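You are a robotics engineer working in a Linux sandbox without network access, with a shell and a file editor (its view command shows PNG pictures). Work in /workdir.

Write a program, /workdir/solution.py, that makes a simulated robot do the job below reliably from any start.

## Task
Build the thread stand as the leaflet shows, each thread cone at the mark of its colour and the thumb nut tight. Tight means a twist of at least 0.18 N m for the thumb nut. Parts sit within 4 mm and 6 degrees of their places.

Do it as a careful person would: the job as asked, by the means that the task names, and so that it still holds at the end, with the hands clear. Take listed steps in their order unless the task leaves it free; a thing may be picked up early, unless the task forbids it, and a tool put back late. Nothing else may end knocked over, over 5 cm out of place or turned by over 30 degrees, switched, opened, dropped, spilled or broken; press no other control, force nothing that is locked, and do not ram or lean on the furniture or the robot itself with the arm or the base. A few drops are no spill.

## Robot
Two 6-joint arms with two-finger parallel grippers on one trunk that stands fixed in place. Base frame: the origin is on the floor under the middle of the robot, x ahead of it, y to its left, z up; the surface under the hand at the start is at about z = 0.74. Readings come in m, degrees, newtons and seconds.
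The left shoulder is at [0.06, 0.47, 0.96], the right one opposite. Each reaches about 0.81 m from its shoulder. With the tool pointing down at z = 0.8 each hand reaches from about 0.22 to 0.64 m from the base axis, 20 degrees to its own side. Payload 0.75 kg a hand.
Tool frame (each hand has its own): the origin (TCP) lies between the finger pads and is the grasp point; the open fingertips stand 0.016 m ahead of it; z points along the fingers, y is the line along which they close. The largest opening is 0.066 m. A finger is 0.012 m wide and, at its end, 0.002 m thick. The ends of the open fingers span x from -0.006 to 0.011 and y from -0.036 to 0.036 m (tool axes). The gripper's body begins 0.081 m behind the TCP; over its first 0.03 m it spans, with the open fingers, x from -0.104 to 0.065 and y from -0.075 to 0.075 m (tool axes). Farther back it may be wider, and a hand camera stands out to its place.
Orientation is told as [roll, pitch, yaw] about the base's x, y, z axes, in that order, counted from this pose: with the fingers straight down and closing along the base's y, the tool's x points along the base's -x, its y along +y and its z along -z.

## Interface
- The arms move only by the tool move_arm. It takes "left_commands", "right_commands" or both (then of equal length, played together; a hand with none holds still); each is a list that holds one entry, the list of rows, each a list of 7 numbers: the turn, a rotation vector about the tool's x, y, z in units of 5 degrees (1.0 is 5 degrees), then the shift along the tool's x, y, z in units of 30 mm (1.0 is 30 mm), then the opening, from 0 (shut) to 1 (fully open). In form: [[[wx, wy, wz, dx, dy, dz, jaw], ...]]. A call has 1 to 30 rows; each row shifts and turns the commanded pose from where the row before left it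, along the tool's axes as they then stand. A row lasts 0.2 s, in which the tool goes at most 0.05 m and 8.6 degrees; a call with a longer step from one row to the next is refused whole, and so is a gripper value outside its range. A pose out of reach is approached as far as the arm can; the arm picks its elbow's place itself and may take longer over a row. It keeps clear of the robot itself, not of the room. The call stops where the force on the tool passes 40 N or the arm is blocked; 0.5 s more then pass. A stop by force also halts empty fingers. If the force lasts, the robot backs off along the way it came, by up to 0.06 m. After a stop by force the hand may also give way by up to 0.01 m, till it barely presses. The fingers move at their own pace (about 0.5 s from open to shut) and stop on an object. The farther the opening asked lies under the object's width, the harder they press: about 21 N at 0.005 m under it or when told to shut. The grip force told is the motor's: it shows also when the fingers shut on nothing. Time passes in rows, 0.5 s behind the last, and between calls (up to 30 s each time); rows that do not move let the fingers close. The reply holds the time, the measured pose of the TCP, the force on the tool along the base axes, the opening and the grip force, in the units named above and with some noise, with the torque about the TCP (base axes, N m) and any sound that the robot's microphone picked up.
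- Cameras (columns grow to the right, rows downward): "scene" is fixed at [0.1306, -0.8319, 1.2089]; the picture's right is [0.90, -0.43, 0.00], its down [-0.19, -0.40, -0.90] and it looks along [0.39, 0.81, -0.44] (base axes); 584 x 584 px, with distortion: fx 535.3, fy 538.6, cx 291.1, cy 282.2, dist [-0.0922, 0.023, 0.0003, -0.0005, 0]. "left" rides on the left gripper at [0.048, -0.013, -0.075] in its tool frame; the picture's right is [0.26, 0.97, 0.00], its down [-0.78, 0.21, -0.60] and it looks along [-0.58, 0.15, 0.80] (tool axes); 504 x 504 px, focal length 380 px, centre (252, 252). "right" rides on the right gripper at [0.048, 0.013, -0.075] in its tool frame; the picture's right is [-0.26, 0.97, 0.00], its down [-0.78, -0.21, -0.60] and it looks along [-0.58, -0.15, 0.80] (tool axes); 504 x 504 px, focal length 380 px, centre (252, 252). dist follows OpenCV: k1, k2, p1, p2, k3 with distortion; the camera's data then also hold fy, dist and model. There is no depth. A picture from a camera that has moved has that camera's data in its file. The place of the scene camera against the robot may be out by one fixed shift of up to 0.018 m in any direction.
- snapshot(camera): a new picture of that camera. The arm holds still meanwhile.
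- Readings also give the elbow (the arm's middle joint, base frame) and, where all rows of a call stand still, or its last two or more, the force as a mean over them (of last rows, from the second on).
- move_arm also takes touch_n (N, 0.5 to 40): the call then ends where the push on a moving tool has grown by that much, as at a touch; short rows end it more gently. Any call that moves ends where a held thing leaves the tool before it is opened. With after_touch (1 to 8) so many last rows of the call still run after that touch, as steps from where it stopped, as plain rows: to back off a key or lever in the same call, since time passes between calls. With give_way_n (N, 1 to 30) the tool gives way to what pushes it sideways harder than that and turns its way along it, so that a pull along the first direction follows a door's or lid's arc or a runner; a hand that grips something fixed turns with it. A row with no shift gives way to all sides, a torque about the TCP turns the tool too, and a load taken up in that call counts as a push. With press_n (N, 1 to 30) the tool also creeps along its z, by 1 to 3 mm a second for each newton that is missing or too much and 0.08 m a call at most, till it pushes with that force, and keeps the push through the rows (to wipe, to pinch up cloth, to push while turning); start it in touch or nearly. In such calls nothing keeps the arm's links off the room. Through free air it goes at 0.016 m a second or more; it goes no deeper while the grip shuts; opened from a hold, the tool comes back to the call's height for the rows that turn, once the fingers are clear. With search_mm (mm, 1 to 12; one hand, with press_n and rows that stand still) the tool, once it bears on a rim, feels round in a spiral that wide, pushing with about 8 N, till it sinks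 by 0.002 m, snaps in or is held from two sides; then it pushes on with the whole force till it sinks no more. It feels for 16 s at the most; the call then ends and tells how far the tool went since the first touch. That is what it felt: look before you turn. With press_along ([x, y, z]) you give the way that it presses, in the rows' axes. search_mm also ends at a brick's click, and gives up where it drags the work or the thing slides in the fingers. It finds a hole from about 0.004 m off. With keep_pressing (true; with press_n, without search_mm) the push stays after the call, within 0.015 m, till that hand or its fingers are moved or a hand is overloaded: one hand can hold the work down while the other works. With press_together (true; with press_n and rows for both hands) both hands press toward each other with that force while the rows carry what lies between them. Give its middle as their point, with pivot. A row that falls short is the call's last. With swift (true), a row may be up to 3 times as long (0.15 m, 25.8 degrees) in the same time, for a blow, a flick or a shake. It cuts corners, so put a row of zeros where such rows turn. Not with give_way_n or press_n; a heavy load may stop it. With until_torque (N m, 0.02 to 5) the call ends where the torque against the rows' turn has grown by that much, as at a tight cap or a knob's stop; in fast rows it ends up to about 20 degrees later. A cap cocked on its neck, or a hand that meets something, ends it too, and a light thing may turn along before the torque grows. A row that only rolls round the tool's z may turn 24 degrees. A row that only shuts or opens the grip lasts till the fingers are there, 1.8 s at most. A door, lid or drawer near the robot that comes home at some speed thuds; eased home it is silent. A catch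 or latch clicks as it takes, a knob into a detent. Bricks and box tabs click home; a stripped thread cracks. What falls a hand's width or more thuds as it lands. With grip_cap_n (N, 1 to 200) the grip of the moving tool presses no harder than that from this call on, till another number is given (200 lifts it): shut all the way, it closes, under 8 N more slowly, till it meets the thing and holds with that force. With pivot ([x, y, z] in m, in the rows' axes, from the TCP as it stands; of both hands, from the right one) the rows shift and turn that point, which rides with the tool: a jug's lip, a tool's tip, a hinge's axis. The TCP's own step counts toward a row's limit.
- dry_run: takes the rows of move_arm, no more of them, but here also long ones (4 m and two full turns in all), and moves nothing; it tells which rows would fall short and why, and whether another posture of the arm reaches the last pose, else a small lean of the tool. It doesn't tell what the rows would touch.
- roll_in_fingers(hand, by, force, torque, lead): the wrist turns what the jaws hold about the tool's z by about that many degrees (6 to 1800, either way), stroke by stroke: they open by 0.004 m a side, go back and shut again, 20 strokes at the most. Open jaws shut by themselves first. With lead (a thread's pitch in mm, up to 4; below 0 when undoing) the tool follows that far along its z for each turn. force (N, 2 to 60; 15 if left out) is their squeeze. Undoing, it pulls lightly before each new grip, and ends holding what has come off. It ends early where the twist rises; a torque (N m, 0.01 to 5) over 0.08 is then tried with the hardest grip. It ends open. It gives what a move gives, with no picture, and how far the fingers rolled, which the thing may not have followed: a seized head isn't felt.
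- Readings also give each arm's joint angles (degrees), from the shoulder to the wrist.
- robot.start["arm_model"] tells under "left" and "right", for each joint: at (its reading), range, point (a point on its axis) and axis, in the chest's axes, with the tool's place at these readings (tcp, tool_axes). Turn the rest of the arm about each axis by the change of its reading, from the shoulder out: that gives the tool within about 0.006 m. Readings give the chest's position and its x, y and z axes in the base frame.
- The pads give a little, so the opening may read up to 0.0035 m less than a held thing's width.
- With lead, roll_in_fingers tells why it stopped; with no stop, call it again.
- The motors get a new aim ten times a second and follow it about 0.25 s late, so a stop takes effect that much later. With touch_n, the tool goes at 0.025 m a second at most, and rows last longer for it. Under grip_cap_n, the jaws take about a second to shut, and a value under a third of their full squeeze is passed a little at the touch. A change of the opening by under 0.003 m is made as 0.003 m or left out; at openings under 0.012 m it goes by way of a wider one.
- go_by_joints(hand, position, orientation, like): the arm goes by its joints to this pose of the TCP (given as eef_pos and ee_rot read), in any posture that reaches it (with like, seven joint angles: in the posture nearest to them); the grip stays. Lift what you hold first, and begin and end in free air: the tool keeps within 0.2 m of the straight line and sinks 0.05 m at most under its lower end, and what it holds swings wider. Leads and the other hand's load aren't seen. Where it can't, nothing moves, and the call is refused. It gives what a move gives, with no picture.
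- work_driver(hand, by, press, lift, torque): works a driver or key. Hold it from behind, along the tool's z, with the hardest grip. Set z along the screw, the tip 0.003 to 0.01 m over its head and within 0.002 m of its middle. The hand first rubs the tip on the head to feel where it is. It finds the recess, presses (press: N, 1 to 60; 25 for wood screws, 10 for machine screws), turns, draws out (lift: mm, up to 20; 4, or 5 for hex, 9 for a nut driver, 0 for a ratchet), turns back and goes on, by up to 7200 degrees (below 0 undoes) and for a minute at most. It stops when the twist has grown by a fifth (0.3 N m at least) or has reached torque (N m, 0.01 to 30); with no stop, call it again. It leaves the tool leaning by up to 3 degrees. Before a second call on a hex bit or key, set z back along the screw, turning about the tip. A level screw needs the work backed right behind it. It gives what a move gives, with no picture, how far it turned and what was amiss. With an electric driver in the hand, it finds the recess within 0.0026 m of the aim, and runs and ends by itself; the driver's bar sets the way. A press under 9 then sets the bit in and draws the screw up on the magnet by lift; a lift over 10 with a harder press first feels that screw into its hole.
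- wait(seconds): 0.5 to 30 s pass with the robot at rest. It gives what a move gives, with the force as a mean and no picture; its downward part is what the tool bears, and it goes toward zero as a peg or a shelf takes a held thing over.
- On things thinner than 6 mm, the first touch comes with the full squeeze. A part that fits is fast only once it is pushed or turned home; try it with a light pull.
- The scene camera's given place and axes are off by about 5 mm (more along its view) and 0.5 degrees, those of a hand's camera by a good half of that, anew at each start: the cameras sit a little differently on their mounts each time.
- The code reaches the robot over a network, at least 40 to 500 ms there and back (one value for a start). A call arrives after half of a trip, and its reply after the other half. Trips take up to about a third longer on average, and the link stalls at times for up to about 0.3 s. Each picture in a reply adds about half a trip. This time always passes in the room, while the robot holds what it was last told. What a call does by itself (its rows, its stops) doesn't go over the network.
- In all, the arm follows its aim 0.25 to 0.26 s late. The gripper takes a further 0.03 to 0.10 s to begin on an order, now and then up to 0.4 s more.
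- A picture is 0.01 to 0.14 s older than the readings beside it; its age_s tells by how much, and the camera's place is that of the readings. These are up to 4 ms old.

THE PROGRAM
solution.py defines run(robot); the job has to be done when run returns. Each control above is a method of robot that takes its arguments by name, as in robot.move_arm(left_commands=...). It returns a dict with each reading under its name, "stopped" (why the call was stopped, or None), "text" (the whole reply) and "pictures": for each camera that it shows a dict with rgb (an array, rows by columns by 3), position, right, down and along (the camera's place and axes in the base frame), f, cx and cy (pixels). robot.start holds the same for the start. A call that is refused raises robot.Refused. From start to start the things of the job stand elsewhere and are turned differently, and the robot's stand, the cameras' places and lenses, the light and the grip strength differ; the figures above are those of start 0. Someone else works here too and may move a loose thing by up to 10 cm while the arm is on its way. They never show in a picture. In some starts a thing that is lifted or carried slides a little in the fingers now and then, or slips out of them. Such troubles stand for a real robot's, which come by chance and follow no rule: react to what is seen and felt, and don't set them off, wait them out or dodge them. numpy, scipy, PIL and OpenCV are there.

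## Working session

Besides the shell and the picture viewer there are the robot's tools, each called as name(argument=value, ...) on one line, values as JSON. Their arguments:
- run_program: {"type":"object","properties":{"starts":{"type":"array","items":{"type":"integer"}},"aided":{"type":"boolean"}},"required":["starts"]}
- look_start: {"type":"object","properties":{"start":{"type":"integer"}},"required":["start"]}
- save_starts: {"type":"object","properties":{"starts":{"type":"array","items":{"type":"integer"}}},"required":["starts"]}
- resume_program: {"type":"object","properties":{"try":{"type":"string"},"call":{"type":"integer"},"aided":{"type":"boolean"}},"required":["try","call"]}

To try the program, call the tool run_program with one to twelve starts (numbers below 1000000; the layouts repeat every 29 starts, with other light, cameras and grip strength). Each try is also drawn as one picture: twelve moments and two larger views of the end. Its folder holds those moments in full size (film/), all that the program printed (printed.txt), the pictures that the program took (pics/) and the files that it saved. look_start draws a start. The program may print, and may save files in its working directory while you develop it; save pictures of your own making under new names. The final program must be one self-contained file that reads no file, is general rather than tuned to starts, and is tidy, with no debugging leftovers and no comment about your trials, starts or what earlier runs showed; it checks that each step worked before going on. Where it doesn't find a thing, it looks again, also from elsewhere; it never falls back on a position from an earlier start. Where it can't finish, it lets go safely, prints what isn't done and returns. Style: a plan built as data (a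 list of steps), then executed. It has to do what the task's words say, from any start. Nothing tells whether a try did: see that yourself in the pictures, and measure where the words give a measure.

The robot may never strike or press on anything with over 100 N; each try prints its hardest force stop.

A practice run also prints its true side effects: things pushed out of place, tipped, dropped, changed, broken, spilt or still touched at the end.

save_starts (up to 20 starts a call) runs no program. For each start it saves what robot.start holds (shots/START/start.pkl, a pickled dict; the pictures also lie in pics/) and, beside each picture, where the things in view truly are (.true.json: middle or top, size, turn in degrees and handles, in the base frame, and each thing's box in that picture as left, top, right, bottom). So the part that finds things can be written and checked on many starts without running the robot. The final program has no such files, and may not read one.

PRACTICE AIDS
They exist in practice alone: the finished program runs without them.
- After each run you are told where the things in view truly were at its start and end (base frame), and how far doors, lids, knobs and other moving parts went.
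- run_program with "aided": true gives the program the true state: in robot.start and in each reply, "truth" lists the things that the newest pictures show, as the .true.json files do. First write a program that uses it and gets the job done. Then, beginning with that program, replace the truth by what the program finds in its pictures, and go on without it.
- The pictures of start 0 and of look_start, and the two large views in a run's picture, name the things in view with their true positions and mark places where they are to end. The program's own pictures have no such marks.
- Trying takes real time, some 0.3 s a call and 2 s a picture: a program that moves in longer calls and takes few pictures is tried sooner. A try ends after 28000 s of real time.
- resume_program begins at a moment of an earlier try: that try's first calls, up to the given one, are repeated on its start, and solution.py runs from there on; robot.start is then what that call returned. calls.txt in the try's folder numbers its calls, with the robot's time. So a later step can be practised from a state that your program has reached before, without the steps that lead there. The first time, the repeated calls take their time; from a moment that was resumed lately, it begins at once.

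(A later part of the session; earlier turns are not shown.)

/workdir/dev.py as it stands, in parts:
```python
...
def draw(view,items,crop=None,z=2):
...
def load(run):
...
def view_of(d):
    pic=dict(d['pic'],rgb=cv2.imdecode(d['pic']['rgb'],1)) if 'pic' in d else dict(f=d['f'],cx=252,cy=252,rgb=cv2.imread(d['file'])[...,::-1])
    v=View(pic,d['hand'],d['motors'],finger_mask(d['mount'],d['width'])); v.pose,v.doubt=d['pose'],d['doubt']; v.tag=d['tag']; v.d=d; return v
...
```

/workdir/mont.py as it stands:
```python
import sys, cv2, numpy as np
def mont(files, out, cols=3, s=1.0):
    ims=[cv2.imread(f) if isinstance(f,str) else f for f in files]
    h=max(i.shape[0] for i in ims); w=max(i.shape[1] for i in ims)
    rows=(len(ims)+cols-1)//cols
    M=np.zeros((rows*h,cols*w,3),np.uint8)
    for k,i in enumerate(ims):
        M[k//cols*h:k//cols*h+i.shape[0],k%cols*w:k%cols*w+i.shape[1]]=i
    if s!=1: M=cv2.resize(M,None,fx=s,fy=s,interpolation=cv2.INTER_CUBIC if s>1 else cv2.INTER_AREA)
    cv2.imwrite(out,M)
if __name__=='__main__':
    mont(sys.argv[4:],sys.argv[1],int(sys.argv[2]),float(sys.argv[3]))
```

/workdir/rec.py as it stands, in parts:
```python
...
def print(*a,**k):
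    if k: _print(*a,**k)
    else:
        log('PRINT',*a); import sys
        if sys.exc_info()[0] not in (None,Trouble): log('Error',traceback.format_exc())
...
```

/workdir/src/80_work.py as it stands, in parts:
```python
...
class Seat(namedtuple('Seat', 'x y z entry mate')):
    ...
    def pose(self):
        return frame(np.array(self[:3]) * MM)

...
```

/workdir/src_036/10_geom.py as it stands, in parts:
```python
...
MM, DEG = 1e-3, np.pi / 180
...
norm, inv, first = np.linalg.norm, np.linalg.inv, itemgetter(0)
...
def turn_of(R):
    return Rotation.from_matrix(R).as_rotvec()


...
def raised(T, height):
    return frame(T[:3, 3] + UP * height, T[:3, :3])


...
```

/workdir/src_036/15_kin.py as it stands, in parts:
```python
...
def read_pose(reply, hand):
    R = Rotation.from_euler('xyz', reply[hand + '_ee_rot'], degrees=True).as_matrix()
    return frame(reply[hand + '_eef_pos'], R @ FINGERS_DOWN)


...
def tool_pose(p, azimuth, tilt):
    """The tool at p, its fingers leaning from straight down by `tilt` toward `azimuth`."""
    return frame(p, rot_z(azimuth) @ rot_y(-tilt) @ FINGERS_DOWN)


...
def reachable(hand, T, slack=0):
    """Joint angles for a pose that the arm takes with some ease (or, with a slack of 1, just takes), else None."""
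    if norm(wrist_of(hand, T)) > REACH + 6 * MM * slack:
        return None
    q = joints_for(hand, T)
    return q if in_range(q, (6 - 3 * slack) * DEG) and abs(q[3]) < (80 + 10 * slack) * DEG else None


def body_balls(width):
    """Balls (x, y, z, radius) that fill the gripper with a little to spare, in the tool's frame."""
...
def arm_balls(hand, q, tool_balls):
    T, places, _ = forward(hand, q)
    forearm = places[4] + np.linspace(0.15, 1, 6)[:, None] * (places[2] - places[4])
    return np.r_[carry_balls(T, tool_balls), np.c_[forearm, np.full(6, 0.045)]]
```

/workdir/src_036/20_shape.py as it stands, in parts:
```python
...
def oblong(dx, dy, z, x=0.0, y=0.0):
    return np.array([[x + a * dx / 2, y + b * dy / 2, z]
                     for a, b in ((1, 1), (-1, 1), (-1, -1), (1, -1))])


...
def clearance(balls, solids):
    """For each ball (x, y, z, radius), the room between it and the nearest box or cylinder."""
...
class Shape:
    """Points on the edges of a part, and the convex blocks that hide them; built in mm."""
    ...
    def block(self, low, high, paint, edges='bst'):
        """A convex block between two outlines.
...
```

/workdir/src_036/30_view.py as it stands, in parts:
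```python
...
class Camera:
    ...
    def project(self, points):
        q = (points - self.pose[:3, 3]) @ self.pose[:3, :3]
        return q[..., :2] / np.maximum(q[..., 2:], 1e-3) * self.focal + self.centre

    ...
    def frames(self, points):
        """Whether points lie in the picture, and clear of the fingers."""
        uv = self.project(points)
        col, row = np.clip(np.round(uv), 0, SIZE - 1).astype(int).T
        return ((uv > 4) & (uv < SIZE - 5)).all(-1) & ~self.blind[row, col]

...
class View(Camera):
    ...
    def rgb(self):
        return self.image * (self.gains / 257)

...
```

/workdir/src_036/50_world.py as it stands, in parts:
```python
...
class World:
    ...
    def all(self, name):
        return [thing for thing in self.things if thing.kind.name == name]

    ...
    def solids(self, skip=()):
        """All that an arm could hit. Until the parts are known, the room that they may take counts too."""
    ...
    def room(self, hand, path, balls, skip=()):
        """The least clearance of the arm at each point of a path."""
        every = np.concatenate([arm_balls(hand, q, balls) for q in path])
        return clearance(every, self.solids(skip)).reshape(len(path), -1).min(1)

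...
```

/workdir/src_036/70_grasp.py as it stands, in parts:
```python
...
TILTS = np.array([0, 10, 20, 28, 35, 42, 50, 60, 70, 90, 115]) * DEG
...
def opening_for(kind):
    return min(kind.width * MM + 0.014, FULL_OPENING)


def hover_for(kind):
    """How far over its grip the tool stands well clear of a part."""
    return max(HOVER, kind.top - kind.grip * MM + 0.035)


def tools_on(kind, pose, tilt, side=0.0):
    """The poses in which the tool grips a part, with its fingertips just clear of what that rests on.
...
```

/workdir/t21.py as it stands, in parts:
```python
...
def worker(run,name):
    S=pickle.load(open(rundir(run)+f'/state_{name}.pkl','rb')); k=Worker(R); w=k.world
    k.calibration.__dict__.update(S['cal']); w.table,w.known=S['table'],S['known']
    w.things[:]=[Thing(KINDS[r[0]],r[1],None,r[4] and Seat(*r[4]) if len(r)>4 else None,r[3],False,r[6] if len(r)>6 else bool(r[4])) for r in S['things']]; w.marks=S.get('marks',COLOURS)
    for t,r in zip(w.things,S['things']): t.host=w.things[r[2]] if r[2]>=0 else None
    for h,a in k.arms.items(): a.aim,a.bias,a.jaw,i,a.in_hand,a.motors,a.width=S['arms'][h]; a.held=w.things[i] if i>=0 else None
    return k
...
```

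```bash
cd /workdir && cat > t60.py <<'E'
from t21 import *
k=worker('036_start60','failed'); w=k.world
print('table',w.table)
th=[t for t in w.all('holder') if not t.host][0]
balls=body_balls(opening_for(th.kind))
for tilt in TILTS[:9]:
    out=[]
    for t in tools_on(th.kind,th.pose,tilt):
        q=reachable('left',t); q2=reachable('left',raised(t,hover_for(th.kind)))
        if q is not None and q2 is not None:
            B=arm_balls('left',q,balls); r=clearance(B,w.solids([th]))
            out.append((round(w.room('left',[q,q2],balls,[th]).min()/MM),np.round(t[:2,2],1).tolist(),int(r.argmin())))
    print(round(tilt/DEG),sorted(out)[-3:])
print(len(balls))
E
python t60.py; for s in 2 31 60; do ls -d runs/*_start$s; done; grep -h "pick holder" runs/034_start31/dev.txt runs/036_start60/dev.txt | cut -c1-140; ls shots/2 shots/2/pics; python - <<'E'
import json,glob
for s in (2,3):
  for f in glob.glob(f'/workdir/shots/{s}/pics/*.true.json'):
    d=json.load(open(f)); 
    for t in (d if isinstance(d,list) else d.get('things')):
        if 'holder' in t['name']: print(s,f[-20:],t['name'],t['centre'])
E
```

```text
table (array([ 0.198, -0.552]), array([0.743, 0.648]))
0 [(-22, [-0.0, 0.0], 61), (-16, [-0.0, 0.0], 13), (-14, [-0.0, 0.0], 62)]
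10 [(-19, [-0.2, -0.0], 45), (-19, [0.2, -0.0], 62), (-11, [-0.2, 0.0], 14)]
20 [(-10, [-0.3, -0.1], 45), (-10, [-0.3, 0.1], 13), (0, [-0.3, 0.0], 14)]
28 [(-4, [-0.5, -0.1], 46), (-4, [-0.5, 0.1], 14), (2, [-0.5, 0.0], 8)]
35 [(-4, [-0.6, -0.1], 40), (-4, [-0.6, 0.1], 8), (1, [-0.6, 0.0], 8)]
42 [(-5, [-0.6, -0.2], 40), (-5, [-0.6, 0.2], 8), (1, [-0.7, 0.0], 8)]
50 [(-5, [-0.7, -0.2], 40), (-5, [-0.7, 0.2], 8), (0, [-0.8, 0.0], 8)]
60 [(-5, [-0.8, -0.2], 40), (-5, [-0.8, 0.2], 8), (-2, [-0.9, 0.0], 86)]
70 [(-24, [-0.9, -0.2], 86), (-23, [-0.9, 0.0], 86), (-12, [-0.9, 0.2], 79)]
87
runs/026_start2
runs/034_start31
runs/036_start60
[425] pick holder left tilt 20 side 0 [276.  250.1 739.9] q [-40.   28.2 116.1 -10.3  54.4 162.1]
[461] pick holder left tilt 0 side 0 [344.6 278.9 739.9] q [-33.9  23.5 121.9   0.   34.6  -3.7]
[487] pick holder left tilt 10 side 0 [246.9 322.7 740. ] q [-33.6  15.5 139.3 -10.   34.  155. ]
[514] pick holder left tilt 28 side 0 [207.3 261.3 740. ] q [-40.6  25.  127.3 -22.8  52.  157.4]
[385] pick holder left tilt 20 side 0 [274.7 249.7 740. ] q [-40.2  28.1 116.3 -10.4  54.3 162.1]
[422] pick holder left tilt 0 side 0 [343.1 278.7 740. ] q [-34.   23.3 122.1   0.   34.5  -3.8]
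[446] pick holder left tilt 10 side 0 [245.5 323.  740. ] q [-33.8  15.4 139.5  -9.9  33.9 155. ]
[480] pick holder left tilt 50 side 0 [372.6 319.5 756.9] q [-50.7  38.5 110.2  44.4  63.9  31. ]
[497] pick holder left tilt 0 side 0 [357.9 208.4 740.1] q [-41.3  29.8 109.   -0.1  41.2   3.9]
shots/2:
pics
start.pkl

shots/2/pics:
000_left.json
000_left.png
000_left.true.json
000_right.json
000_right.png
000_right.true.json
000_scene.json
000_scene.png
000_scene.true.json
2 /000_scene.true.json cone holder [0.346, 0.276, 0.759]
2 /000_scene.true.json cone holder [0.249, 0.32, 0.759]
2 /000_scene.true.json cone holder [0.278, 0.248, 0.759]
2 /000_right.true.json cone holder [0.346, 0.276, 0.759]
2 /000_right.true.json cone holder [0.249, 0.32, 0.759]
2 /000_right.true.json cone holder [0.278, 0.248, 0.759]
2 s/000_left.true.json cone holder [0.346, 0.276, 0.759]
2 s/000_left.true.json cone holder [0.249, 0.32, 0.759]
2 s/000_left.true.json cone holder [0.278, 0.248, 0.759]
3 /000_scene.true.json cone holder [0.209, 0.316, 0.759]
3 /000_scene.true.json cone holder [0.262, 0.405, 0.759]
3 /000_scene.true.json cone holder [0.304, 0.496, 0.759]
3 /000_scene.true.json cone holder [0.458, 0.41, 0.759]
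3 /000_right.true.json cone holder [0.209, 0.316, 0.759]
3 /000_right.true.json cone holder [0.262, 0.405, 0.759]
3 /000_right.true.json cone holder [0.304, 0.496, 0.759]
3 /000_right.true.json cone holder [0.458, 0.41, 0.759]
3 s/000_left.true.json cone holder [0.209, 0.316, 0.759]
3 s/000_left.true.json cone holder [0.262, 0.405, 0.759]
3 s/000_left.true.json cone holder [0.304, 0.496, 0.759]
3 s/000_left.true.json cone holder [0.458, 0.41, 0.759]
```

```bash
cd /workdir && ls runs/036_start60/film | head -20; python - <<'E'
from dev import *
D=load('036_start60'); ims=[]
for i in (92,93,94,95,96,97):
    v=view_of(D['views'][i]); ims.append(draw(v,[(Shape(3).block(oblong(700, 1600, 0, -155), oblong(700, 1600, 825, -155), 'any'),np.eye(4))],z=1))
ims.append(cv2.resize(cv2.imread('shots/2/pics/000_scene.png'),(504,504)))
ims.append(cv2.resize(cv2.imread(sorted(glob.glob('runs/036_start60/film/*.png'))[-1]),(504,504)))
mont(ims,'v/a.png',4,1)
E
```

```text
00_0s.png
01_59s.png
02_84s.png
03_133s.png
04_226s.png
05_348s.png
06_431s.png
07_598s.png
08_820s.png
09_1073s.png
10_1194s.png
11_1333s.png
```

View /workdir/v/a.png

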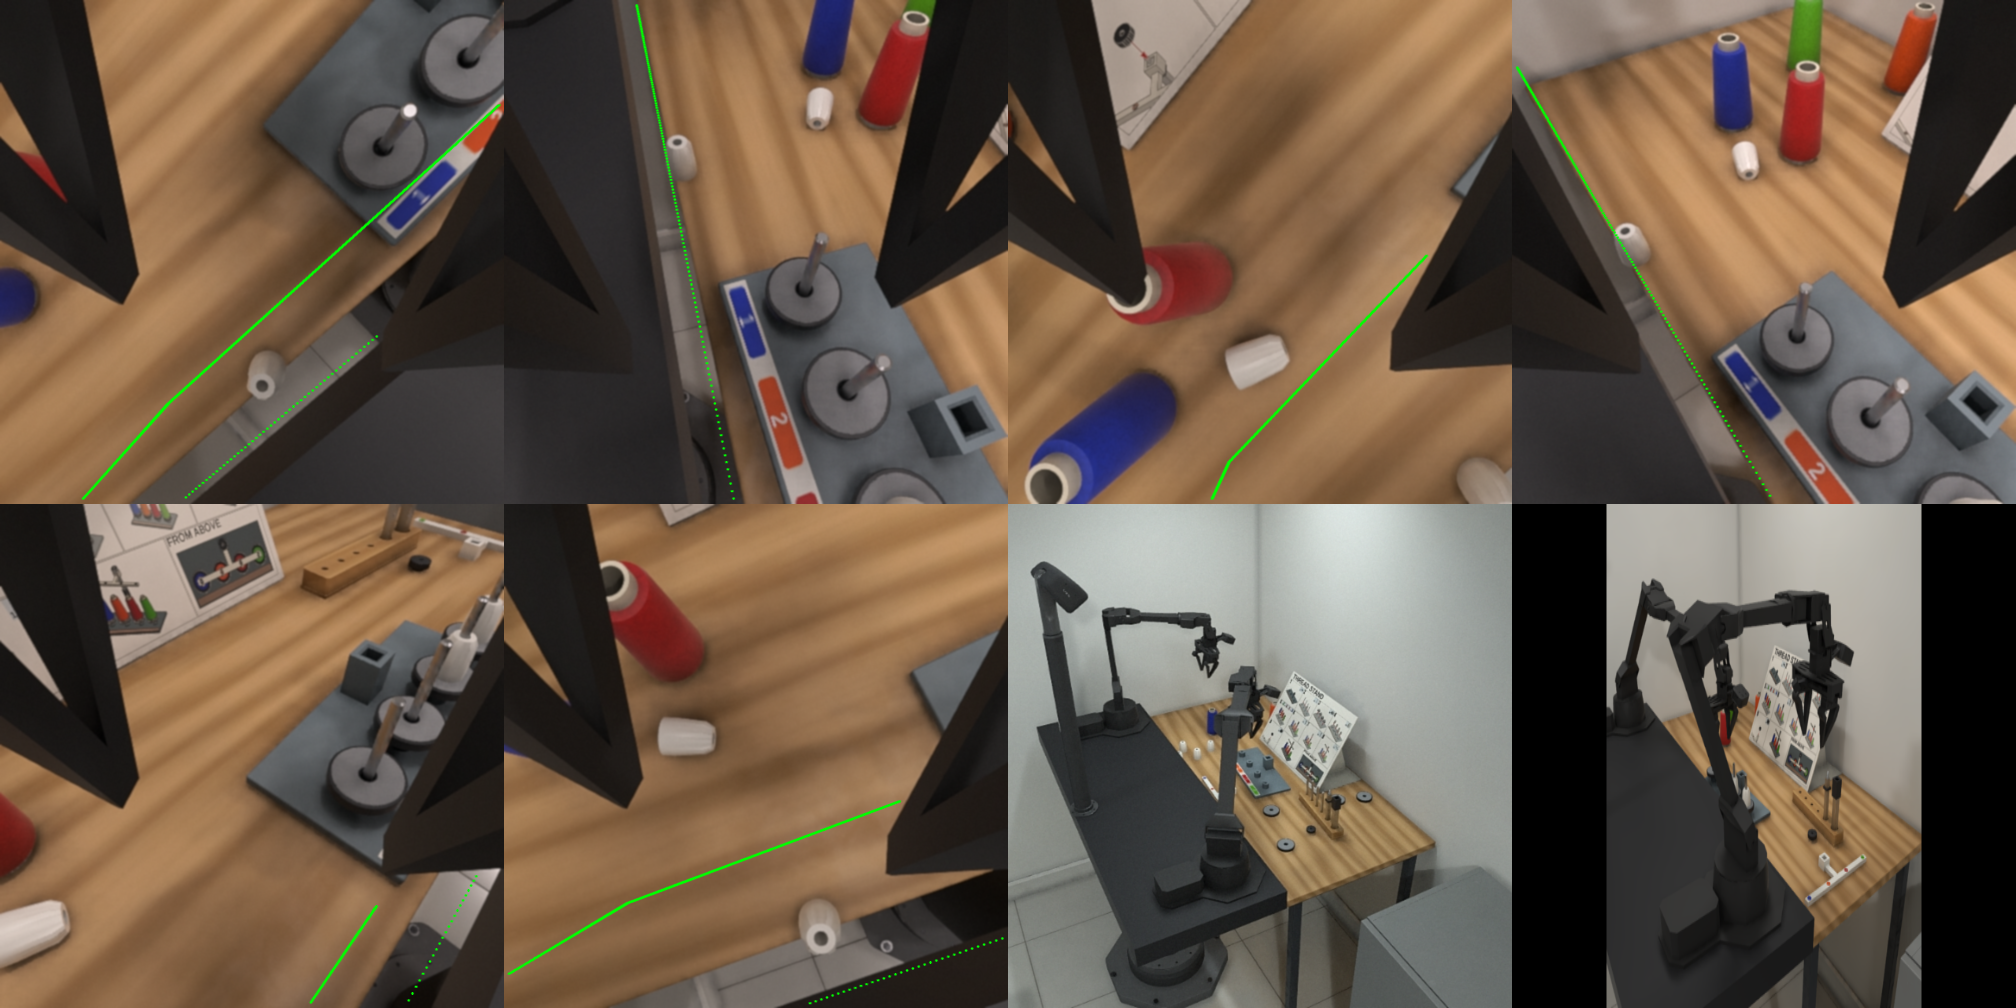

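```bash
cd /workdir && cat > t62.py <<'E'
from dev import *
for run,idx in (('036_start60',(92,93,95,97)),):
  D=load(run); V=[view_of(D['views'][i]) for i in idx]
  for v in V: print(v.pose[:3,3]/MM)
  # edge energy for lines along y at (x,z)
  xs,zs=np.arange(150,205,.5),np.arange(720,860,1.)
  maps=[]
  for v in V:
    g=cv2.GaussianBlur(np.log(v.rgb.mean(2)+8),(0,0),.8); G=np.hypot(cv2.Sobel(g,-1,1,0),cv2.Sobel(g,-1,0,1))
    M=np.zeros((len(xs),len(zs)))
    for i,x in enumerate(xs):
      for j,z in enumerate(zs):
        P=np.c_[np.full(120,x),np.linspace(-100,400,120),np.full(120,z)]*MM; P=P[v.frames(P)]
        if len(P)>10: M[i,j]=np.median(cv2.remap(G,v.project(P).astype('f4')[:,None],None,1))
    maps.append(M)
  ims=[cv2.resize(np.uint8(np.clip(np.sqrt(M/M.max())*255,0,255)).T[::-1],None,fx=4,fy=4) for M in maps+[sum(np.sqrt(M/M.max()) for M in maps)**4]]
  mont([cv2.cvtColor(i,8) for i in ims],'v/a.png',5,1)
  S=sum(np.sqrt(M/M.max()) for M in maps)
  for _ in range(5):
    i,j=np.unravel_index(S.argmax(),S.shape); print(xs[i],zs[j],S[i,j]); S[max(i-8,0):i+8,max(j-10,0):j+10]=0
E
python t62.py; grep -h "robot's body\|itself" runs/03*/dev.txt runs/027*/dev.txt runs/029*/dev.txt | cut -c1-260 | head -20
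```

```text
[ 257.781  161.9   1043.618]
[ 199.497  -13.918 1031.081]
[ 183.523    4.712 1047.176]
[ 291.93   237.113 1030.641]
174.5 773.0 3.7905547008481726
198.0 743.0 2.7231375390494983
198.0 732.0 2.6272430432765117
171.5 762.0 2.5660565257284276
194.0 816.0 2.4791930346948527
[268] CLIPPED ["right hand out of reach, approached as far as the arm can: row 8 (row 8: the arm would meet the robot's body; short by 0.009 m and 2.0 degrees)"]
[138] CLIPPED ["left hand out of reach, approached as far as the arm can: row 18 (row 18: the arm would meet the robot's body; short by 0.009 m and 5.0 degrees)"]
[166] CLIPPED ["left hand out of reach, approached as far as the arm can: row 6 (row 6: the arm would meet the robot's body; short by 0.006 m and 4.0 degrees)"]
[177] CLIPPED ["left hand out of reach, approached as far as the arm can: row 11 (row 11: the arm would meet the robot's body; short by 0.007 m and 2.0 degrees)"]
[187] CLIPPED ["left hand out of reach, approached as far as the arm can: row 18 (row 18: the arm would meet the robot's body; short by 0.006 m and 3.0 degrees)"]
[567] CLIPPED ["left hand out of reach, approached as far as the arm can: row 4 (row 4: the arm would meet the robot's body; short by 0.007 m and 0.0 degrees)"]
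[490] CLIPPED ["left hand out of reach, approached as far as the arm can: row 2 (row 2: the arm would meet the robot's body; short by 0.007 m and 0.0 degrees)"]
[382] CLIPPED ["right hand out of reach, approached as far as the arm can: row 3 (row 3: the arm would meet the robot's body; short by 0.003 m and 0.0 degrees)"]
[394] CLIPPED ["right hand out of reach, approached as far as the arm can: row 3 (row 3: the arm would meet the robot's body; short by 0.005 m and 0.0 degrees)"]
[399] CLIPPED ["right hand out of reach, approached as far as the arm can: row 2 (row 2: the arm would meet the robot's body; short by 0.008 m and 0.0 degrees)"]
```

View /workdir/v/a.png

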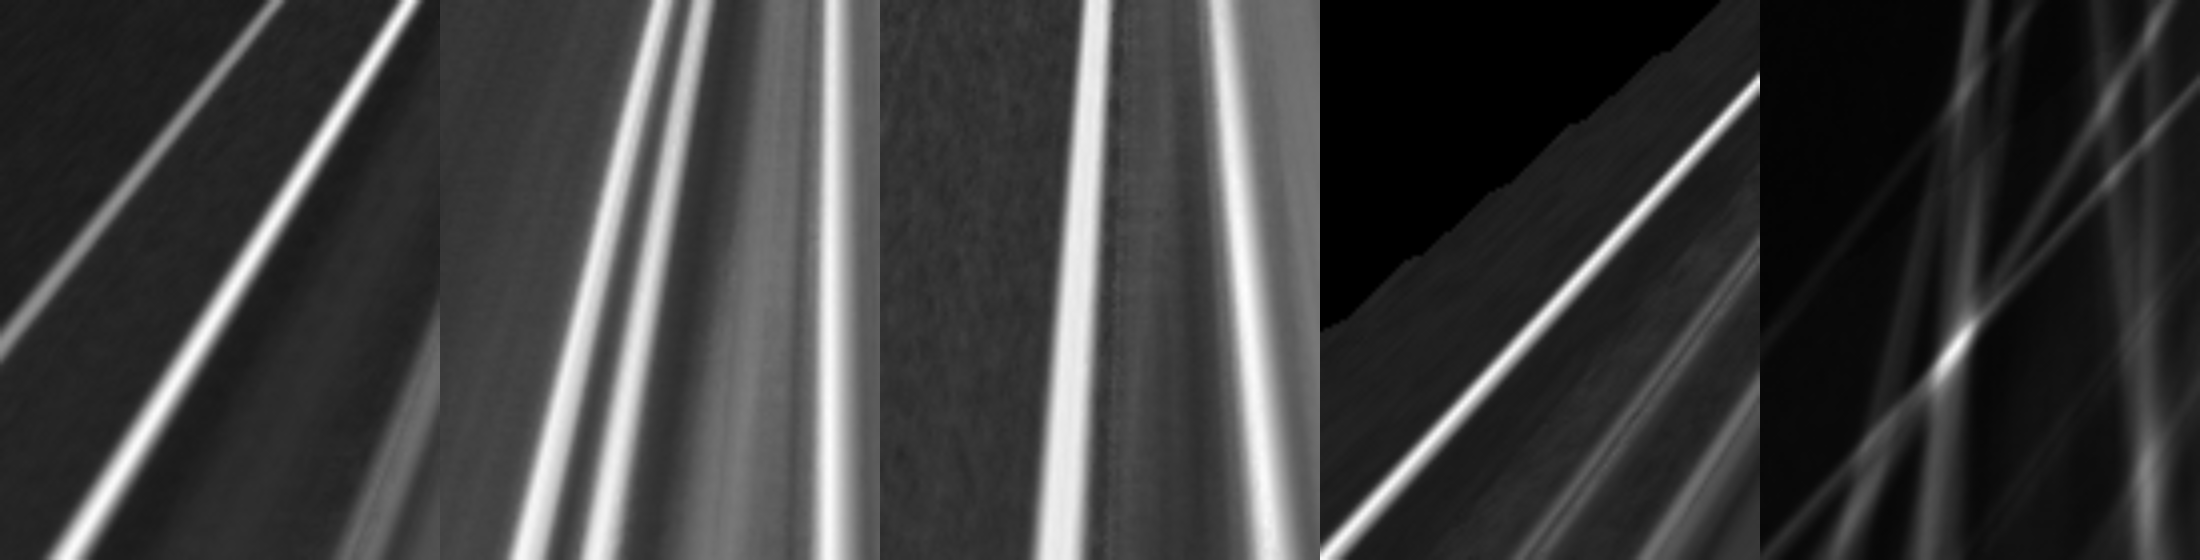

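```bash
cd /workdir && cat mock.py; cat t41.py; cat src/85_drag.py src/87_fit.py
```

```text
"""kinematic mock of the plan, with noise and chaos"""
from dev import *
import dev,t21,traceback
from t21 import worker
EV=[]; VERB=[False]; RNG=[np.random.default_rng(0)]; NOISE=[0]; CHAOS=[0]
def ev(*a):
    EV.append(' '.join(map(str,a)))
    if VERB[0]: print('   ',EV[-1],flush=True)
def rn(*s): return RNG[0].normal(size=len(s))*np.array(s)*NOISE[0]
def follow(s,path,free=True,wrench=None):
    k=K[0]; s.motors=s.to_motors(path[-1]); s.aim=s.motors
    if not in_range(path[-1],1*DEG) or norm(wrist_of(s.hand,forward(s.hand,path[-1])[0]))>.604: ev('RANGE',path[-1]/DEG)
    if CHAOS[0] and len(path)>2 and RNG[0].random()<CHAOS[0]:
        s.motors=s.aim=s.to_motors(path[len(path)//2]); ev('chaos stop'); raise Trouble('chaos')
def grip(s,width):
    s.jaw=float(np.clip(width/FULL_OPENING,0,1)); s.width=width
    if width and s.held: ev('PRINT jaws opened on',s.held.kind.name)
    if width==0:
        p=carry(s.pose,PAD); w=K[0].world
        t=min((t for t in w.things if t.kind.width),key=lambda t:norm(carry(t.pose,UP*t.kind.grip*MM)-p)) if not s.held else s.held
        s.width=(t.kind.width-1.2)*MM if s.held or norm(carry(t.pose,UP*t.kind.grip*MM)-p)<.035 and not 'boss' in TAG else .0225
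TAG=[]
_tb=Hauler.take_boss
def tb(s,*a):
    TAG.append('boss')
    try: return _tb(s,*a)
    finally: TAG.clear()
Hauler.take_boss=tb
def settle(s,goal,*a,**k): s.follow([s.eased(goal)]); return 0
Arm.follow,Arm.grip,Arm.settle,Arm.look,Arm.renew=follow,grip,settle,lambda s:None,lambda s:None
_ready=Handler.ready
def ready(s,arm):
    if arm.held: ev('PRINT ready while holding')
    _ready(s,arm)
Handler.ready=ready
def fit(s,view,thing,*a):
    if thing.upright: s.world.shift(thing,nudged(levelled(thing.pose),np.r_[rn(1.5,1.5,0)*MM,rn(0,0,.5)*DEG]*(.3 if thing.kind.name=='base' else 1)))
    return True
Watch.fit=fit; Watch.fit_alone=lambda *a:True
def fit_held(s,v,arm):
    if not hasattr(arm.held,'n') or arm.held.n!=len([e for e in EV if e[:4]=='pick']):
        arm.held.n=len([e for e in EV if e[:4]=='pick'])
        arm.in_hand=frame(PAD,rot_y(rn(3)[0]*DEG))@frame(-PAD)@arm.in_hand@frame(UP*-abs(rn(3)[0])*MM)
    arm.held.pose=arm.part; return True
Watch.fit_held=fit_held; Watch.calibrate=lambda *a:None
def search(s,t): t.lost=False; ev('search',t.kind.name)
Watch.search=search
def drag(s,way):
    end=way[-1] if RNG[0].random()>.25*NOISE[0] else way[len(way)//2]
    for h,a in s.arms.items(): a.follow([joints_for(h,end@inv(way[0])@a.pose)])
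    s.world.shift(s.base,nudged(end,np.r_[rn(4,4,0)*MM,rn(0,0,2.5)*DEG])); ev('drag',(s.base.place/MM).round())
Hauler.drag=drag
def sink(s,arm,pose,start,end): arm.line(raised(pose,end)@inv(arm.in_hand))
Fitter.sink=sink
def screw(s,name):
    nut=s.world.one(name)
    if not nut.host:
        arm=s.start_nut(nut,seat_for(name)); arm.line(raised(arm.pose,.025))
    s.return_to_nut(nut)
for i,st in enumerate(PLAN):
    if st.words=='thumb nut': PLAN[i]=st._replace(action=screw)
_pick=Handler.pick
def pick(s,thing,way,tool):
    ev('pick',thing.kind.name,way[0][0],round(way[1]/DEG),(thing.place[:2]/MM).round()); return _pick(s,thing,way,tool)
Handler.pick=pick
_put=Handler.put_down
def put(s,arm,pose): ev('put',(pose[:2,3]/MM).round()); return _put(s,arm,pose)
Handler.put_down=put
K=[None]
class Ref(Exception): pass
t21.R.Refused=Ref
dev.print=lambda *a,**k: ev('PRINT',*a) if not k else __builtins__.print(*a,**k) if hasattr(__builtins__,'print') else __builtins__['print'](*a,**k)
def play(k,first=1,label='',last=99):
    K[0]=k; EV.clear(); t0=time.time(); ok=True; dev.TRIES=6 if CHAOS[0] else 3
    for a in k.arms.values(): a.motors=a.aim=a.home.copy() if not a.held else a.motors
    for st in PLAN[first:last]:
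        try: ok=carry_out(k,st)
        except Exception: ev('PRINT',traceback.format_exc()); ok=False
        if not ok: break
    picks=[e.split() for e in EV if e.startswith('pick')]
    steep=[e[5:] for e in EV if e.startswith('pick') and int(e.split('[')[0].split()[-1])>35]
    print(label,'OK' if ok else 'FAILED '+st.words,'%.0fs'%(time.time()-t0),'picks',len(picks),'steep',steep,sorted(set(e for e in EV if e[:5] in('PRINT','RANGE') and not e.endswith('chaos'))),flush=True)
    return ok
def shuffle(k,rng):
    w=k.world; w.things[0].pose=nudged(w.things[0].pose,np.r_[rng.uniform(-.01,.01,2),0,0,0,rng.uniform(-4,4)*DEG])
    for t in w.things:
        if t.loose:
            for _ in range(300):
                p=frame(t.place+np.r_[rng.uniform(-.12,.12,2),0],rot_z(yaw_of(t.pose)+rng.uniform(-.5,.5)))
                b=carry_balls(p,t.kind.shape.balls(0))
                if w.on_table(b,.01).all() and clearance(b,w.solids_of([o for o in w.things if o is not t])).min()>.015 and min(norm((p[:3,3]-shoulder(h))[:2]) for h in SIDE)<.66: t.pose=p; break
if __name__=='__main__':
    np.set_printoptions(precision=1); seed0=0
    for a in sys.argv[1:]:
        if a=='-v': VERB[0]=True; continue
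        if a[:2]=='-n': NOISE[0]=1; seed0=int(a[2:] or 0); continue
        if a=='-c': CHAOS[0]=.02; continue
        run,_,seed=a.partition(':'); k=worker(run,'s1'); RNG[0]=np.random.default_rng(seed0)
        if seed: shuffle(k,np.random.default_rng(int(seed)))
        play(k,1,a)
"""fallen parts in the mock"""
from mock import *
STEP={'pin':'pin 4','holder':'holder 1','red cone':'cone 3','lower mast':'lower mast','upper mast':'upper mast','plate':'plate 3','thumb nut':'thumb nut','guide arm':'guide arm'}
import copy as cp
def fall(k,name,rng):
    w=k.world; t=[t for t in w.all(name) if not t.seat][0]; kind=t.kind; t.host=None; B=k.base.pose
    for _ in range(1000):
        side=-1 if name!='holder' and 'cone' not in name else 1
        p=carry(B,[rng.uniform(-.06,.25),side*rng.uniform(-.1,.35),0]); rest=kind.rests[-1]
        P=frame(p,rot_z(rng.uniform(0,6.28)))@rest
        for h in (0,.012):
            b=carry_balls(raised(P,h),kind.shape.balls(0))
            if h and abs(carry(inv(B),carry(P,UP*kind.top/2))[:2]).__gt__([.06,.14]).any(): continue
            if w.on_table(b,.005).all() and clearance(b,w.solids_of([o for o in w.things if o is not t])).min()>.002: t.pose=raised(P,h); return t
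if __name__=='__main__':
    np.set_printoptions(precision=1); run=sys.argv[1]; N=int(sys.argv[2]); k=worker(run,'s1'); done=1; W=[s.words for s in PLAN]
    for name in sorted(sys.argv[3:],key=lambda n:W.index(STEP[n])):
        i=W.index(STEP[name]); play(k,done,'prefix',i); done=i
        for seed in range(N):
            k2=cp.deepcopy(k,{id(x):x for x in KINDS.values()}); t=fall(k2,name,np.random.default_rng(seed))
            lab='%s %d at %s yaw %.0f'%(name,seed,(carry(inv(k2.base.pose),carry(t.pose,UP*t.kind.top/2))/MM).round(),yaw_of(t.pose)/DEG)
            import io,contextlib
            with contextlib.redirect_stdout(io.StringIO()) as o: ok=play(k2,i,lab,i+1)
            print(o.getvalue().split(' picks')[0],' '.join(e.split('[')[0].replace('pick '+name,'').strip()+',' for e in EV)[:230],flush=True)


class Hauler(Handler):
    """Slides the base, with both hands, to within the reach of both arms."""

    FRICTION = 16.5

    @staticmethod
    def way_between(a, b):
        return [nudged(a, gap(a, b) * t) for t in np.linspace(0, 1, int(norm(gap(a, b)[:3]) / 0.008) + 2)]

    def legs(self):
        """The ways that are left to go: toward the robot, and then sideways."""
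        start, x = levelled(self.base.pose), self.goal[0, 3]
        corners = [start, frame([x, start[1, 3], TABLE]), self.goal]
        if abs(start[0, 3] - x) < 0.02:
            corners = corners[::2]
        return [self.way_between(a, b) for a, b in zip(corners, corners[1:]) if apart(a, b) > 0.014]

    def grips_on_base(self, way):
        """For each hand, its pose on an outer boss in the base's frame, closing along the way if it can."""
        world, grips = self.world, {}
        skip = [thing for thing in world.things if thing.loose] + [self.base]
        heading, balls = unit(gap(way[0], way[-1])[:3]), body_balls(0.04)
        for hand, boss in zip(SIDE, BOSSES[::3]):
            options = []
            for tilt, side in product(TILTS[:-2], np.arange(-90, 91, 15) * DEG):
                tool = tool_pose(np.array([*boss, 24]) * MM, side, tilt) @ frame(-PAD)
                placed = carry_balls(tool, balls)
                own_side = (placed[:, 1] * SIDE[hand] - placed[:, 3]).min() > 0.02
                if own_side and clearance(placed, self.base.kind.shape.solids).min() > -1.5 * MM:
                    cost = max(self.planner.easiest(hand, [pose @ tool], HOVER, balls, skip).cost
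                               for pose in way[::8] + way[-1:])
                    options.append((cost + 12 * (tool[:3, 0] @ heading / np.cos(tilt)) ** 2, tilt, side, tool))
            cost, _, _, grips[hand] = min(options)
            if cost == np.inf:
                raise Trouble(f'the {hand} hand cannot reach the base')
        return grips

    def in_the_way(self, legs, grips):
        """The loose parts that the base or the hands would meet."""
        swept = [self.base.kind.shape.solids_at(pose)[0] for way in legs for pose in way[1:]]
        hands = np.concatenate([arm_balls(hand, joints_for(hand, pose @ tool), body_balls(0.045))
                                for way, tools in zip(legs, grips) for hand, tool in tools.items()
                                for pose in way[::2] + way[-1:]])
        return [thing for thing in self.world.things if thing.loose and (
            clearance(carry_balls(thing.pose, thing.kind.shape.balls(0)), swept).min() < 0.015
            or clearance(hands, self.world.solids_of([thing])).min() < 0.012)]

    def clear_way(self, legs, grips):
        keep_out = [Solid(pose, np.array([0.075, 0.175, 0.1]), False)
                    for way in legs for pose in way[::2] + way[-1:]]
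        for _ in range(14):
            things = self.in_the_way(legs, grips)
            if not things:
                return
            self.set_aside([thing for thing in things if thing.kind.turns == 1] or things, keep_out)
        raise Trouble('the way of the base is not clear')

    def take_boss(self, arm, grip):
        arm.renew()
        arm.jaw = 1.0
        self.world.go(arm, raised(self.base.pose @ grip, HOVER))
        if not self.watch.fit(arm.look(), self.base):
            self.base.lost = True
            raise Trouble('the base is not at its place')
        tool = self.base.pose @ grip
        arm.jaw = 0.04 / FULL_OPENING
        arm.settle(raised(tool, 0.6 * HOVER), PAD, 2 * MM, 5 * MM, 2 * DEG)
        arm.line(raised(tool, 3 * MM))
        arm.settle(tool, PAD, 1.5 * MM, 1.5 * MM, 1.5 * DEG, 4)
        arm.grip(0)
        if abs(arm.width - 0.0225) > 4 * MM:
            raise Trouble('the fingers missed the base')

    def move_both(self, aims):
        """Moves both arms together; tells whether they went all the way."""
        rows = {hand + '_commands': [arm.rows(aims[hand], 2)[0]] for hand, arm in self.arms.items()}
        reply = self.robot.move_arm(**rows)
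        for hand, arm in self.arms.items():
            arm.note(reply, aims[hand][-1])
        return not reply['stopped']

    def drag(self, way):
        """Slides the base with both hands. The soft arms pull ahead by what friction holds back."""
        holds = {hand: inv(way[0]) @ arm.pose for hand, arm in self.arms.items()}
        widths = np.array([arm.width for arm in self.arms.values()])
        pulls, extras = ({hand: np.zeros(6) for hand in SIDE} for _ in range(2))
        for k in list(range(1, len(way), 3)) + [len(way) - 1] * 2:
            poses, aims = (way[k:k + 3] + way[-1:] * 3)[:3], {}
            for hand, arm in self.arms.items():
                heading = unit((poses[-1] @ holds[hand] - way[k - 1] @ holds[hand])[:3, 3])
                pull = np.r_[self.FRICTION / 2 * heading, 0, 0, 0] + extras[hand]
                aims[hand] = arm.aims([joints_for(hand, pose @ holds[hand]) for pose in poses],
                                      np.linspace(pulls[hand], pull, 4)[1:])
                pulls[hand] = pull
            went = self.move_both(aims)
            for hand, arm in self.arms.items():
                J = jacobian(hand, arm.q)[:2]
                lag = (poses[-1] @ holds[hand] - arm.pose)[:2, 3]
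                extras[hand][:2] = np.clip(extras[hand][:2] + 0.6 * np.linalg.solve(J / STIFFNESS @ J.T, lag), -10, 10)
            left, right = (carry(arm.pose, PAD) for arm in self.arms.values())
            row = frame([*(left + right)[:2] / 2, TABLE], rot_z(np.arctan2(*(left - right)[:2] * [-1, 1])))
            self.world.shift(self.base, row @ frame([-BOSSES[0][0] * MM, 0, 0]))
            if not went:
                return
            if abs(widths - [arm.width for arm in self.arms.values()]).max() > 1.2 * MM:
                break
        self.move_both({hand: arm.aims([arm.q] * 4, np.linspace(pulls[hand], 0, 5)[1:])
                        for hand, arm in self.arms.items()})

    def release(self):
        low = [arm for arm in self.arms.values() if arm.pose[2, 3] < TABLE + 0.07]
        for arm in low:
            arm.grip(0.04)
        for arm in low:
            arm.line(raised(arm.pose, HOVER))
            arm.grip(FULL_OPENING)

    def bring_base(self):
        self.empty_hands()
        for _ in range(8):
            legs = self.legs()
            if not legs:
                break
            grips = [self.grips_on_base(way) for way in legs]
            self.clear_way(legs, grips)
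            self.stand_clear()
            try:
                for hand, arm in self.arms.items():
                    self.take_boss(arm, grips[0][hand])
                self.drag(self.way_between(levelled(self.base.pose), legs[0][-1]))
            finally:
                self.release()
            if not self.watch.fit(self.arms['right'].look(), self.base, 20 * MM):
                self.base.lost = True
                self.recover()
        for arm in self.arms.values():
            self.watch.calibrate(arm, 3)


class Fitter(Hauler):
    """Fits parts to the stand."""

    HOPS = [(0, 0), (0, 0), (1.5, 0), (-1.5, 0), (0, 1.5), (0, -1.5), (2, 2), (-2, -2), (2, -2), (-2, 2)]
    PUSH, TIGHT, NUT_CAUGHT = 7.0, 0.18, 7 * MM

    def measure(self, arm):
        """Measures the held part and the stand in one picture."""
        view = arm.look()
        self.watch.fit_held(view, arm)
        if self.watch.fit(view, self.base, 4 * MM) is False and not self.watch.fit(view, self.base, 20 * MM):
            self.base.lost = True
            raise Trouble('the base is not at its place')

    def end_pose(self, arm, seat, there=True):
        """The pose that the held part is to end in."""
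        pose = self.base.pose @ seat.pose
        if seat.mate:
            mate = self.world.one(seat.mate)
            lean = carry(mate.pose, UP * (seat.entry - mate.seat.z) * MM)
            pose = frame([*lean[:2], pose[2, 3]], rot_z(yaw_of(mate.pose)))
        return self.planner.release_pose(arm, pose, seat.depth + 0.01, there=there) @ arm.in_hand

    def waiting_pose(self, arm, seat):
        """The tool's pose over a seat. A pin waits to one side, where its tip shows against the plain base."""
        tool = raised(self.end_pose(arm, seat, there=False), seat.depth + 0.015) @ inv(arm.in_hand)
        if arm.held.kind.name == 'pin':
            eye, tip = (tool @ camera_mount(arm.hand))[:3, 3], (tool @ arm.in_hand)[:3, 3]
            behind = eye + (tip - eye) * (eye[2] - TABLE - 0.012) / (eye[2] - tip[2])
            plain = carry(self.base.pose, np.array([[seat.x + 5, seat.y + y, 12] for y in (-32, 32)]) * MM)
            for shift in sorted(plain - behind, key=norm):
                q = reachable(arm.hand, frame(shift) @ tool)
                if q is not None and self.world.room(arm.hand, [q], arm.balls())[0] > 2 * MM:
                    return frame(shift) @ tool
        return tool

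    def height_over(self, arm, pose):
        return arm.part[2, 3] - pose[2, 3]

    def wiggle(self, arm, pose):
        """Pushes the held part down while its foot circles and it twists a little."""
        here = raised(pose, self.height_over(arm, pose) - MM)
        twist = (3 if arm.held.kind.turns else 10) * DEG
        poses = [nudged(here, np.r_[r * np.cos(a), r * np.sin(a), 0, 0, 0, r / (1.5 * MM) * twist * np.sin(1.5 * a)])
                 for a, r in zip(np.arange(16) * np.pi / 3, np.r_[0, 0, [1.5 * MM] * 12, 0, 0])]
        arm.push(poses, self.PUSH * np.r_[0.4, 0.7, [1] * 13, 0.5])

    def sink(self, arm, pose, start, end):
        """Lowers the held part from one height over its end pose to another, unless it is blocked."""
        entered = max(start - 0.009, end)
        for height in np.linspace(entered, end, int(np.ceil((entered - end) / 0.016)) + 1):
            arm.line(raised(pose, height - 2.5 * MM) @ inv(arm.in_hand), 3 * MM, free=False)
            for _ in range(2):
                if self.height_over(arm, pose) > height + 3 * MM:
                    self.wiggle(arm, pose)
            if self.height_over(arm, pose) > height + 3 * MM:
                break

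    def try_entry(self, arm, seat, pose, end):
        """Lowers the held part onto its mate; tells whether it is then seen to be nearly down."""
        arm.settle(raised(pose, seat.depth + 4 * MM) @ inv(arm.in_hand), arm.in_hand[:3, 3], tries=7)
        self.sink(arm, pose, seat.depth + 4 * MM, end)
        for again in (True, False):
            felt = self.height_over(arm, pose)
            self.watch.fit_held(arm.look(), arm)
            height = self.height_over(arm, pose)
            if norm(gap(pose, arm.part)[:2]) > 7 * MM or arm.part[2, 2] < np.cos(9 * DEG):
                return False
            if height < end + 4 * MM:
                return True
            if again and felt + 2 * MM < height < seat.depth - 3 * MM:
                self.sink(arm, pose, height, end)
            else:
                return False

    def insert(self, arm, seat, end=0.0):
        """Brings the held part into or onto its mate, down to `end` above its seat."""
        clear = seat.depth + 0.015
        for hop in self.HOPS[:None if arm.held.kind.racked else 4]:
            self.world.go(arm, self.waiting_pose(arm, seat))
            self.measure(arm)
            pose = nudged(self.end_pose(arm, seat), np.r_[np.array(hop) * MM, 0, 0, 0, 0])
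            if norm(gap(pose, arm.part)[:2]) > 5 * MM:
                arm.line(raised(pose, clear - 3 * MM) @ inv(arm.in_hand), 8 * MM)
            arm.held.seat = seat
            try:
                if self.try_entry(arm, seat, pose, end):
                    return pose
            except Trouble:
                if not arm.empty:
                    arm.line(raised(arm.pose, max(0, clear - self.height_over(arm, pose))), 4 * MM, free=False)
                raise
            arm.line(raised(arm.pose, clear - self.height_over(arm, pose)), 4 * MM, free=False)
        kind = arm.held.kind
        if not kind.racked:
            self.set_down(arm)
        raise Trouble(f'the {kind.name} does not go in')

    def mount(self, name, boss=0):
        if name == 'cone':
            name = self.world.marks[boss] + ' cone'
        seat, things = seat_for(name, boss), self.world.all(name)
        things = [thing for thing in things if thing.seat == seat] or [thing for thing in things if not thing.seat]
        if things[0].fitted:
            return
        arm = self.fetch(things, seat)
        thing, pose = arm.held, self.insert(arm, seat)
        arm.push([pose] * 9, self.PUSH * np.array([0.2, 0.4, 0.6, 0.8, 1, 1, 0.6, 0.3, 0]))
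        self.let_go(arm, lift_at(thing.kind, seat))
        self.check_seat(thing, [arm.look()])
        if not thing.fitted:
            raise Trouble(f'the {name} does not sit at its place')

    def start_nut(self, nut, seat):
        """Sets the nut on the end of its stud, and keeps the hand there."""
        arm = self.fetch([nut], seat)
        pose = self.insert(arm, seat, self.NUT_CAUGHT)
        self.wiggle(arm, pose)
        nut.pose, nut.held, nut.host, arm.held = raised(pose, self.height_over(arm, pose)), False, self.base, None
        return arm

    @staticmethod
    def tool_on_nut(nut, azimuth):
        return tool_pose(carry(nut.pose, UP * (nut.kind.grip * MM + PAD[2] + MM)), azimuth, 0)

    def return_to_nut(self, nut):
        arm = self.arms['right']
        tool = self.tool_on_nut(nut, bearing(arm.hand, nut.place))
        self.ready(arm)
        self.world.go(arm, raised(tool, 0.025))
        arm.settle(raised(tool, 0.02), PAD * UP, 2 * MM, 3 * MM, 1.5 * DEG)
        arm.line(raised(tool, 3 * MM), 4 * MM)
        return arm

    @staticmethod
    def leave_nut(arm, nut):
        arm.grip(opening_for(nut.kind))
        arm.line(raised(arm.pose, 0.025), 5 * MM, free=False)
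        arm.grip(FULL_OPENING)

    def regrip_nut(self, arm, nut):
        """Opens, swings the wrist back, measures the nut and grips it again."""
        arm.grip(opening_for(nut.kind))
        arm.roll(-150 * DEG - arm.aim[5])
        if not self.watch.fit_alone(arm.look(), nut, spread(1.5, 2, 0.5, 0.1)):
            nut.lost, nut.host = True, None
            raise Trouble('the thumb nut is not on its stud')
        tool = self.tool_on_nut(nut, yaw_of(arm.pose))
        arm.settle(tool, PAD * UP, 1.0 * MM, 1.0 * MM, 1.2 * DEG, 5)
        if norm(gap(arm.pose, tool)[:3]) > 4 * MM:
            raise Trouble('the fingers do not come to rest around the thumb nut')
        arm.in_hand = inv(arm.pose) @ nut.pose
        arm.grip(0)
        if not arm.grips(nut.kind):
            raise Trouble('the fingers missed the thumb nut')

    @staticmethod
    def on_nut(arm, nut):
        return arm.grips(nut.kind) and norm(gap(arm.part, nut.pose)[:2]) < 7 * MM

    def tighten(self, arm, nut, running):
        """Turns on in small steps until the twist is ample or the fingers roll off; gives each step's twist."""
        twists = []
        arm.follow([arm.q], free=False)
        while len(twists) < 12 and np.sum(np.array(twists) > 1.6 * self.TIGHT) < 2 and self.on_nut(arm, nut):
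            twists.append((arm.roll(7 * DEG) or 0) - running)
        arm.roll(arm.motors[5] - arm.aim[5])
        return twists

    def screw_on(self, name):
        """Runs the nut down stroke by stroke, and tightens it. A twist counts once it was felt twice."""
        seat, nut = seat_for(name), self.world.one(name)
        arm = self.return_to_nut(nut) if nut.host else self.start_nut(nut, seat)
        running, twists = [], [0.0, 0.0]
        try:
            for _ in range(24):
                self.regrip_nut(arm, nut)
                height = nut.place[2] - (self.base.pose @ seat.pose)[2, 3]
                if height > self.NUT_CAUGHT - 1.5 * MM:
                    arm.push([arm.part] * 2, [2, 4])
                torque = arm.roll(230 * DEG, until_torque=0.2)
                nut.pose = raised(nut.pose, -0.6 * MM)
                if torque is not None and height > 2 * MM:
                    running.append(torque)
                if height < (4.5 * MM if torque is None else 0.5 * MM):
                    twists = sorted(twists + self.tighten(arm, nut, np.median(running or [0.12])))
                    if twists[-2] > 1.2 * self.TIGHT:
                        break
                if not self.on_nut(arm, nut):
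                    self.leave_nut(arm, nut)
                    arm = self.return_to_nut(nut)
        finally:
            self.leave_nut(arm, nut)
        self.check_seat(nut, [arm.look()])
        if twists[-2] < self.TIGHT or not nut.fitted:
            raise Trouble('the thumb nut is not tight')
        print(f'The thumb nut took a twist of about {twists[-2]:.2f} N m.')
```

```bash
cd /workdir && cat src/10_geom.py | sed -n 1,110p; cat > solution.py <<'E'
import numpy as np
E
cat src/10_geom.py src/15_kin.py > solution.py; cat >> solution.py <<'E'

def run(robot):
    for hand in ('left',):
        T0 = read_pose(robot.start, hand)
        for z in (0.76, 0.80, 0.83, 0.86):
            for tilt in (0, 28, 50):
                out = []
                for x in (0.22, 0.21, 0.2, 0.195, 0.19, 0.185, 0.18, 0.175):
                    T = tool_pose(np.array([x, 0.26, z]), np.pi, tilt * DEG)
                    if tilt == 0: T = tool_pose(np.array([x, 0.26, z]), 0, 0)
                    A = T.copy(); A[0, 3] = 0.3; A[2, 3] = max(z, .9); B = T.copy(); B[0, 3] = 0.3
                    rows, at = [], T0
                    for G in (A, B, T):
                        d = inv(at) @ G; at = G
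                        rows.append(np.r_[turn_of(d[:3, :3]) / (5 * DEG), d[:3, 3] / 0.03, 0.6].tolist())
                    r = robot.dry_run(**{hand + '_commands': [rows]})
                    if 'body' in r['text']:
                        print(z, tilt, x, r['text'][:300].replace('\n', ' ')); break
                else:
                    print(z, tilt, 'all ok', r['text'][:200].replace('\n', ' '))
E
```

```text
from collections import namedtuple
from contextlib import suppress
from copy import copy
from dataclasses import dataclass
from itertools import islice, permutations, product
from operator import itemgetter

import cv2
import numpy as np
from scipy.spatial import ConvexHull
from scipy.spatial.transform import Rotation

# ------------------------------------------------------------------ geometry

MM, DEG = 1e-3, np.pi / 180
UP = np.array([0.0, 0.0, 1.0])
TABLE, TABLE_SIZE = 0.74, np.array([0.545, 1.2])
FINGERS_DOWN = np.diag([-1.0, 1.0, -1.0])
norm, inv, first = np.linalg.norm, np.linalg.inv, itemgetter(0)


def unit(v):
    return v / np.maximum(norm(v, axis=-1, keepdims=True), 1e-12)


def turn(vector):
    return cv2.Rodrigues(np.array(vector, float))[0]


def turn_of(R):
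    return Rotation.from_matrix(R).as_rotvec()


def rot_y(a):
    c, s = np.cos(a), np.sin(a)
    return np.array([[c, 0, s], [0, 1, 0], [-s, 0, c]])


def rot_z(a):
    c, s = np.cos(a), np.sin(a)
    return np.array([[c, -s, 0], [s, c, 0], [0, 0, 1]])


def frame(p=(0, 0, 0), R=np.eye(3)):
    T = np.eye(4)
    T[:3, :3], T[:3, 3] = R, p
    return T


def carry(T, points):
    return np.asarray(points) @ T[:3, :3].T + T[:3, 3]


def carry_balls(T, balls):
    return np.c_[carry(T, balls[:, :3]), balls[:, 3]]


def nudged(T, x):
    """T shifted by x[:3] and turned about its own origin by x[3:], in the outer axes."""
    return frame(T[:3, 3] + x[:3], turn(x[3:6]) @ T[:3, :3])


def gap(A, B):
    """The nudge that takes A to B."""
    return np.r_[B[:3, 3] - A[:3, 3], turn_of(B[:3, :3] @ A[:3, :3].T)]


def apart(A, B):
    """How unlike two poses are, in metres."""
    return norm(gap(A, B) * [1, 1, 1, 0.1, 0.1, 0.1])


def raised(T, height):
    return frame(T[:3, 3] + UP * height, T[:3, :3])


def yaw_of(T):
    return np.arctan2(-T[0, 1], T[1, 1])


def levelled(T, z=TABLE):
    return frame([*T[:2, 3], z], rot_z(yaw_of(T)))


def laid(p, axis):
    """A pose at p whose z runs along an axis and whose y is level."""
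    return frame(p, rot_z(np.arctan2(axis[1], axis[0])) @ rot_y(np.arccos(unit(axis)[2])))


def cells(xs, ys, z):
    return np.stack(np.broadcast_arrays(xs[:, None], ys, z), -1).reshape(-1, 3)


def wrap(a, period=2 * np.pi):
    return (a + period / 2) % period - period / 2


def skew(v):
    return np.array([[0, -v[2], v[1]], [v[2], 0, -v[0]], [-v[1], v[0], 0]])


def lever(arm):
    """Maps a nudge at one point to the nudge at a point `arm` away from it."""
    return np.block([[np.eye(3), -skew(arm)], [np.zeros((3, 3)), np.eye(3)]])


def spread(xy, z, lean, yaw):
    """Covariance of a pose from its deviations in mm and degrees."""
    return np.diag(np.array([xy * MM, xy * MM, z * MM, lean * DEG, lean * DEG, yaw * DEG]) ** 2)
```

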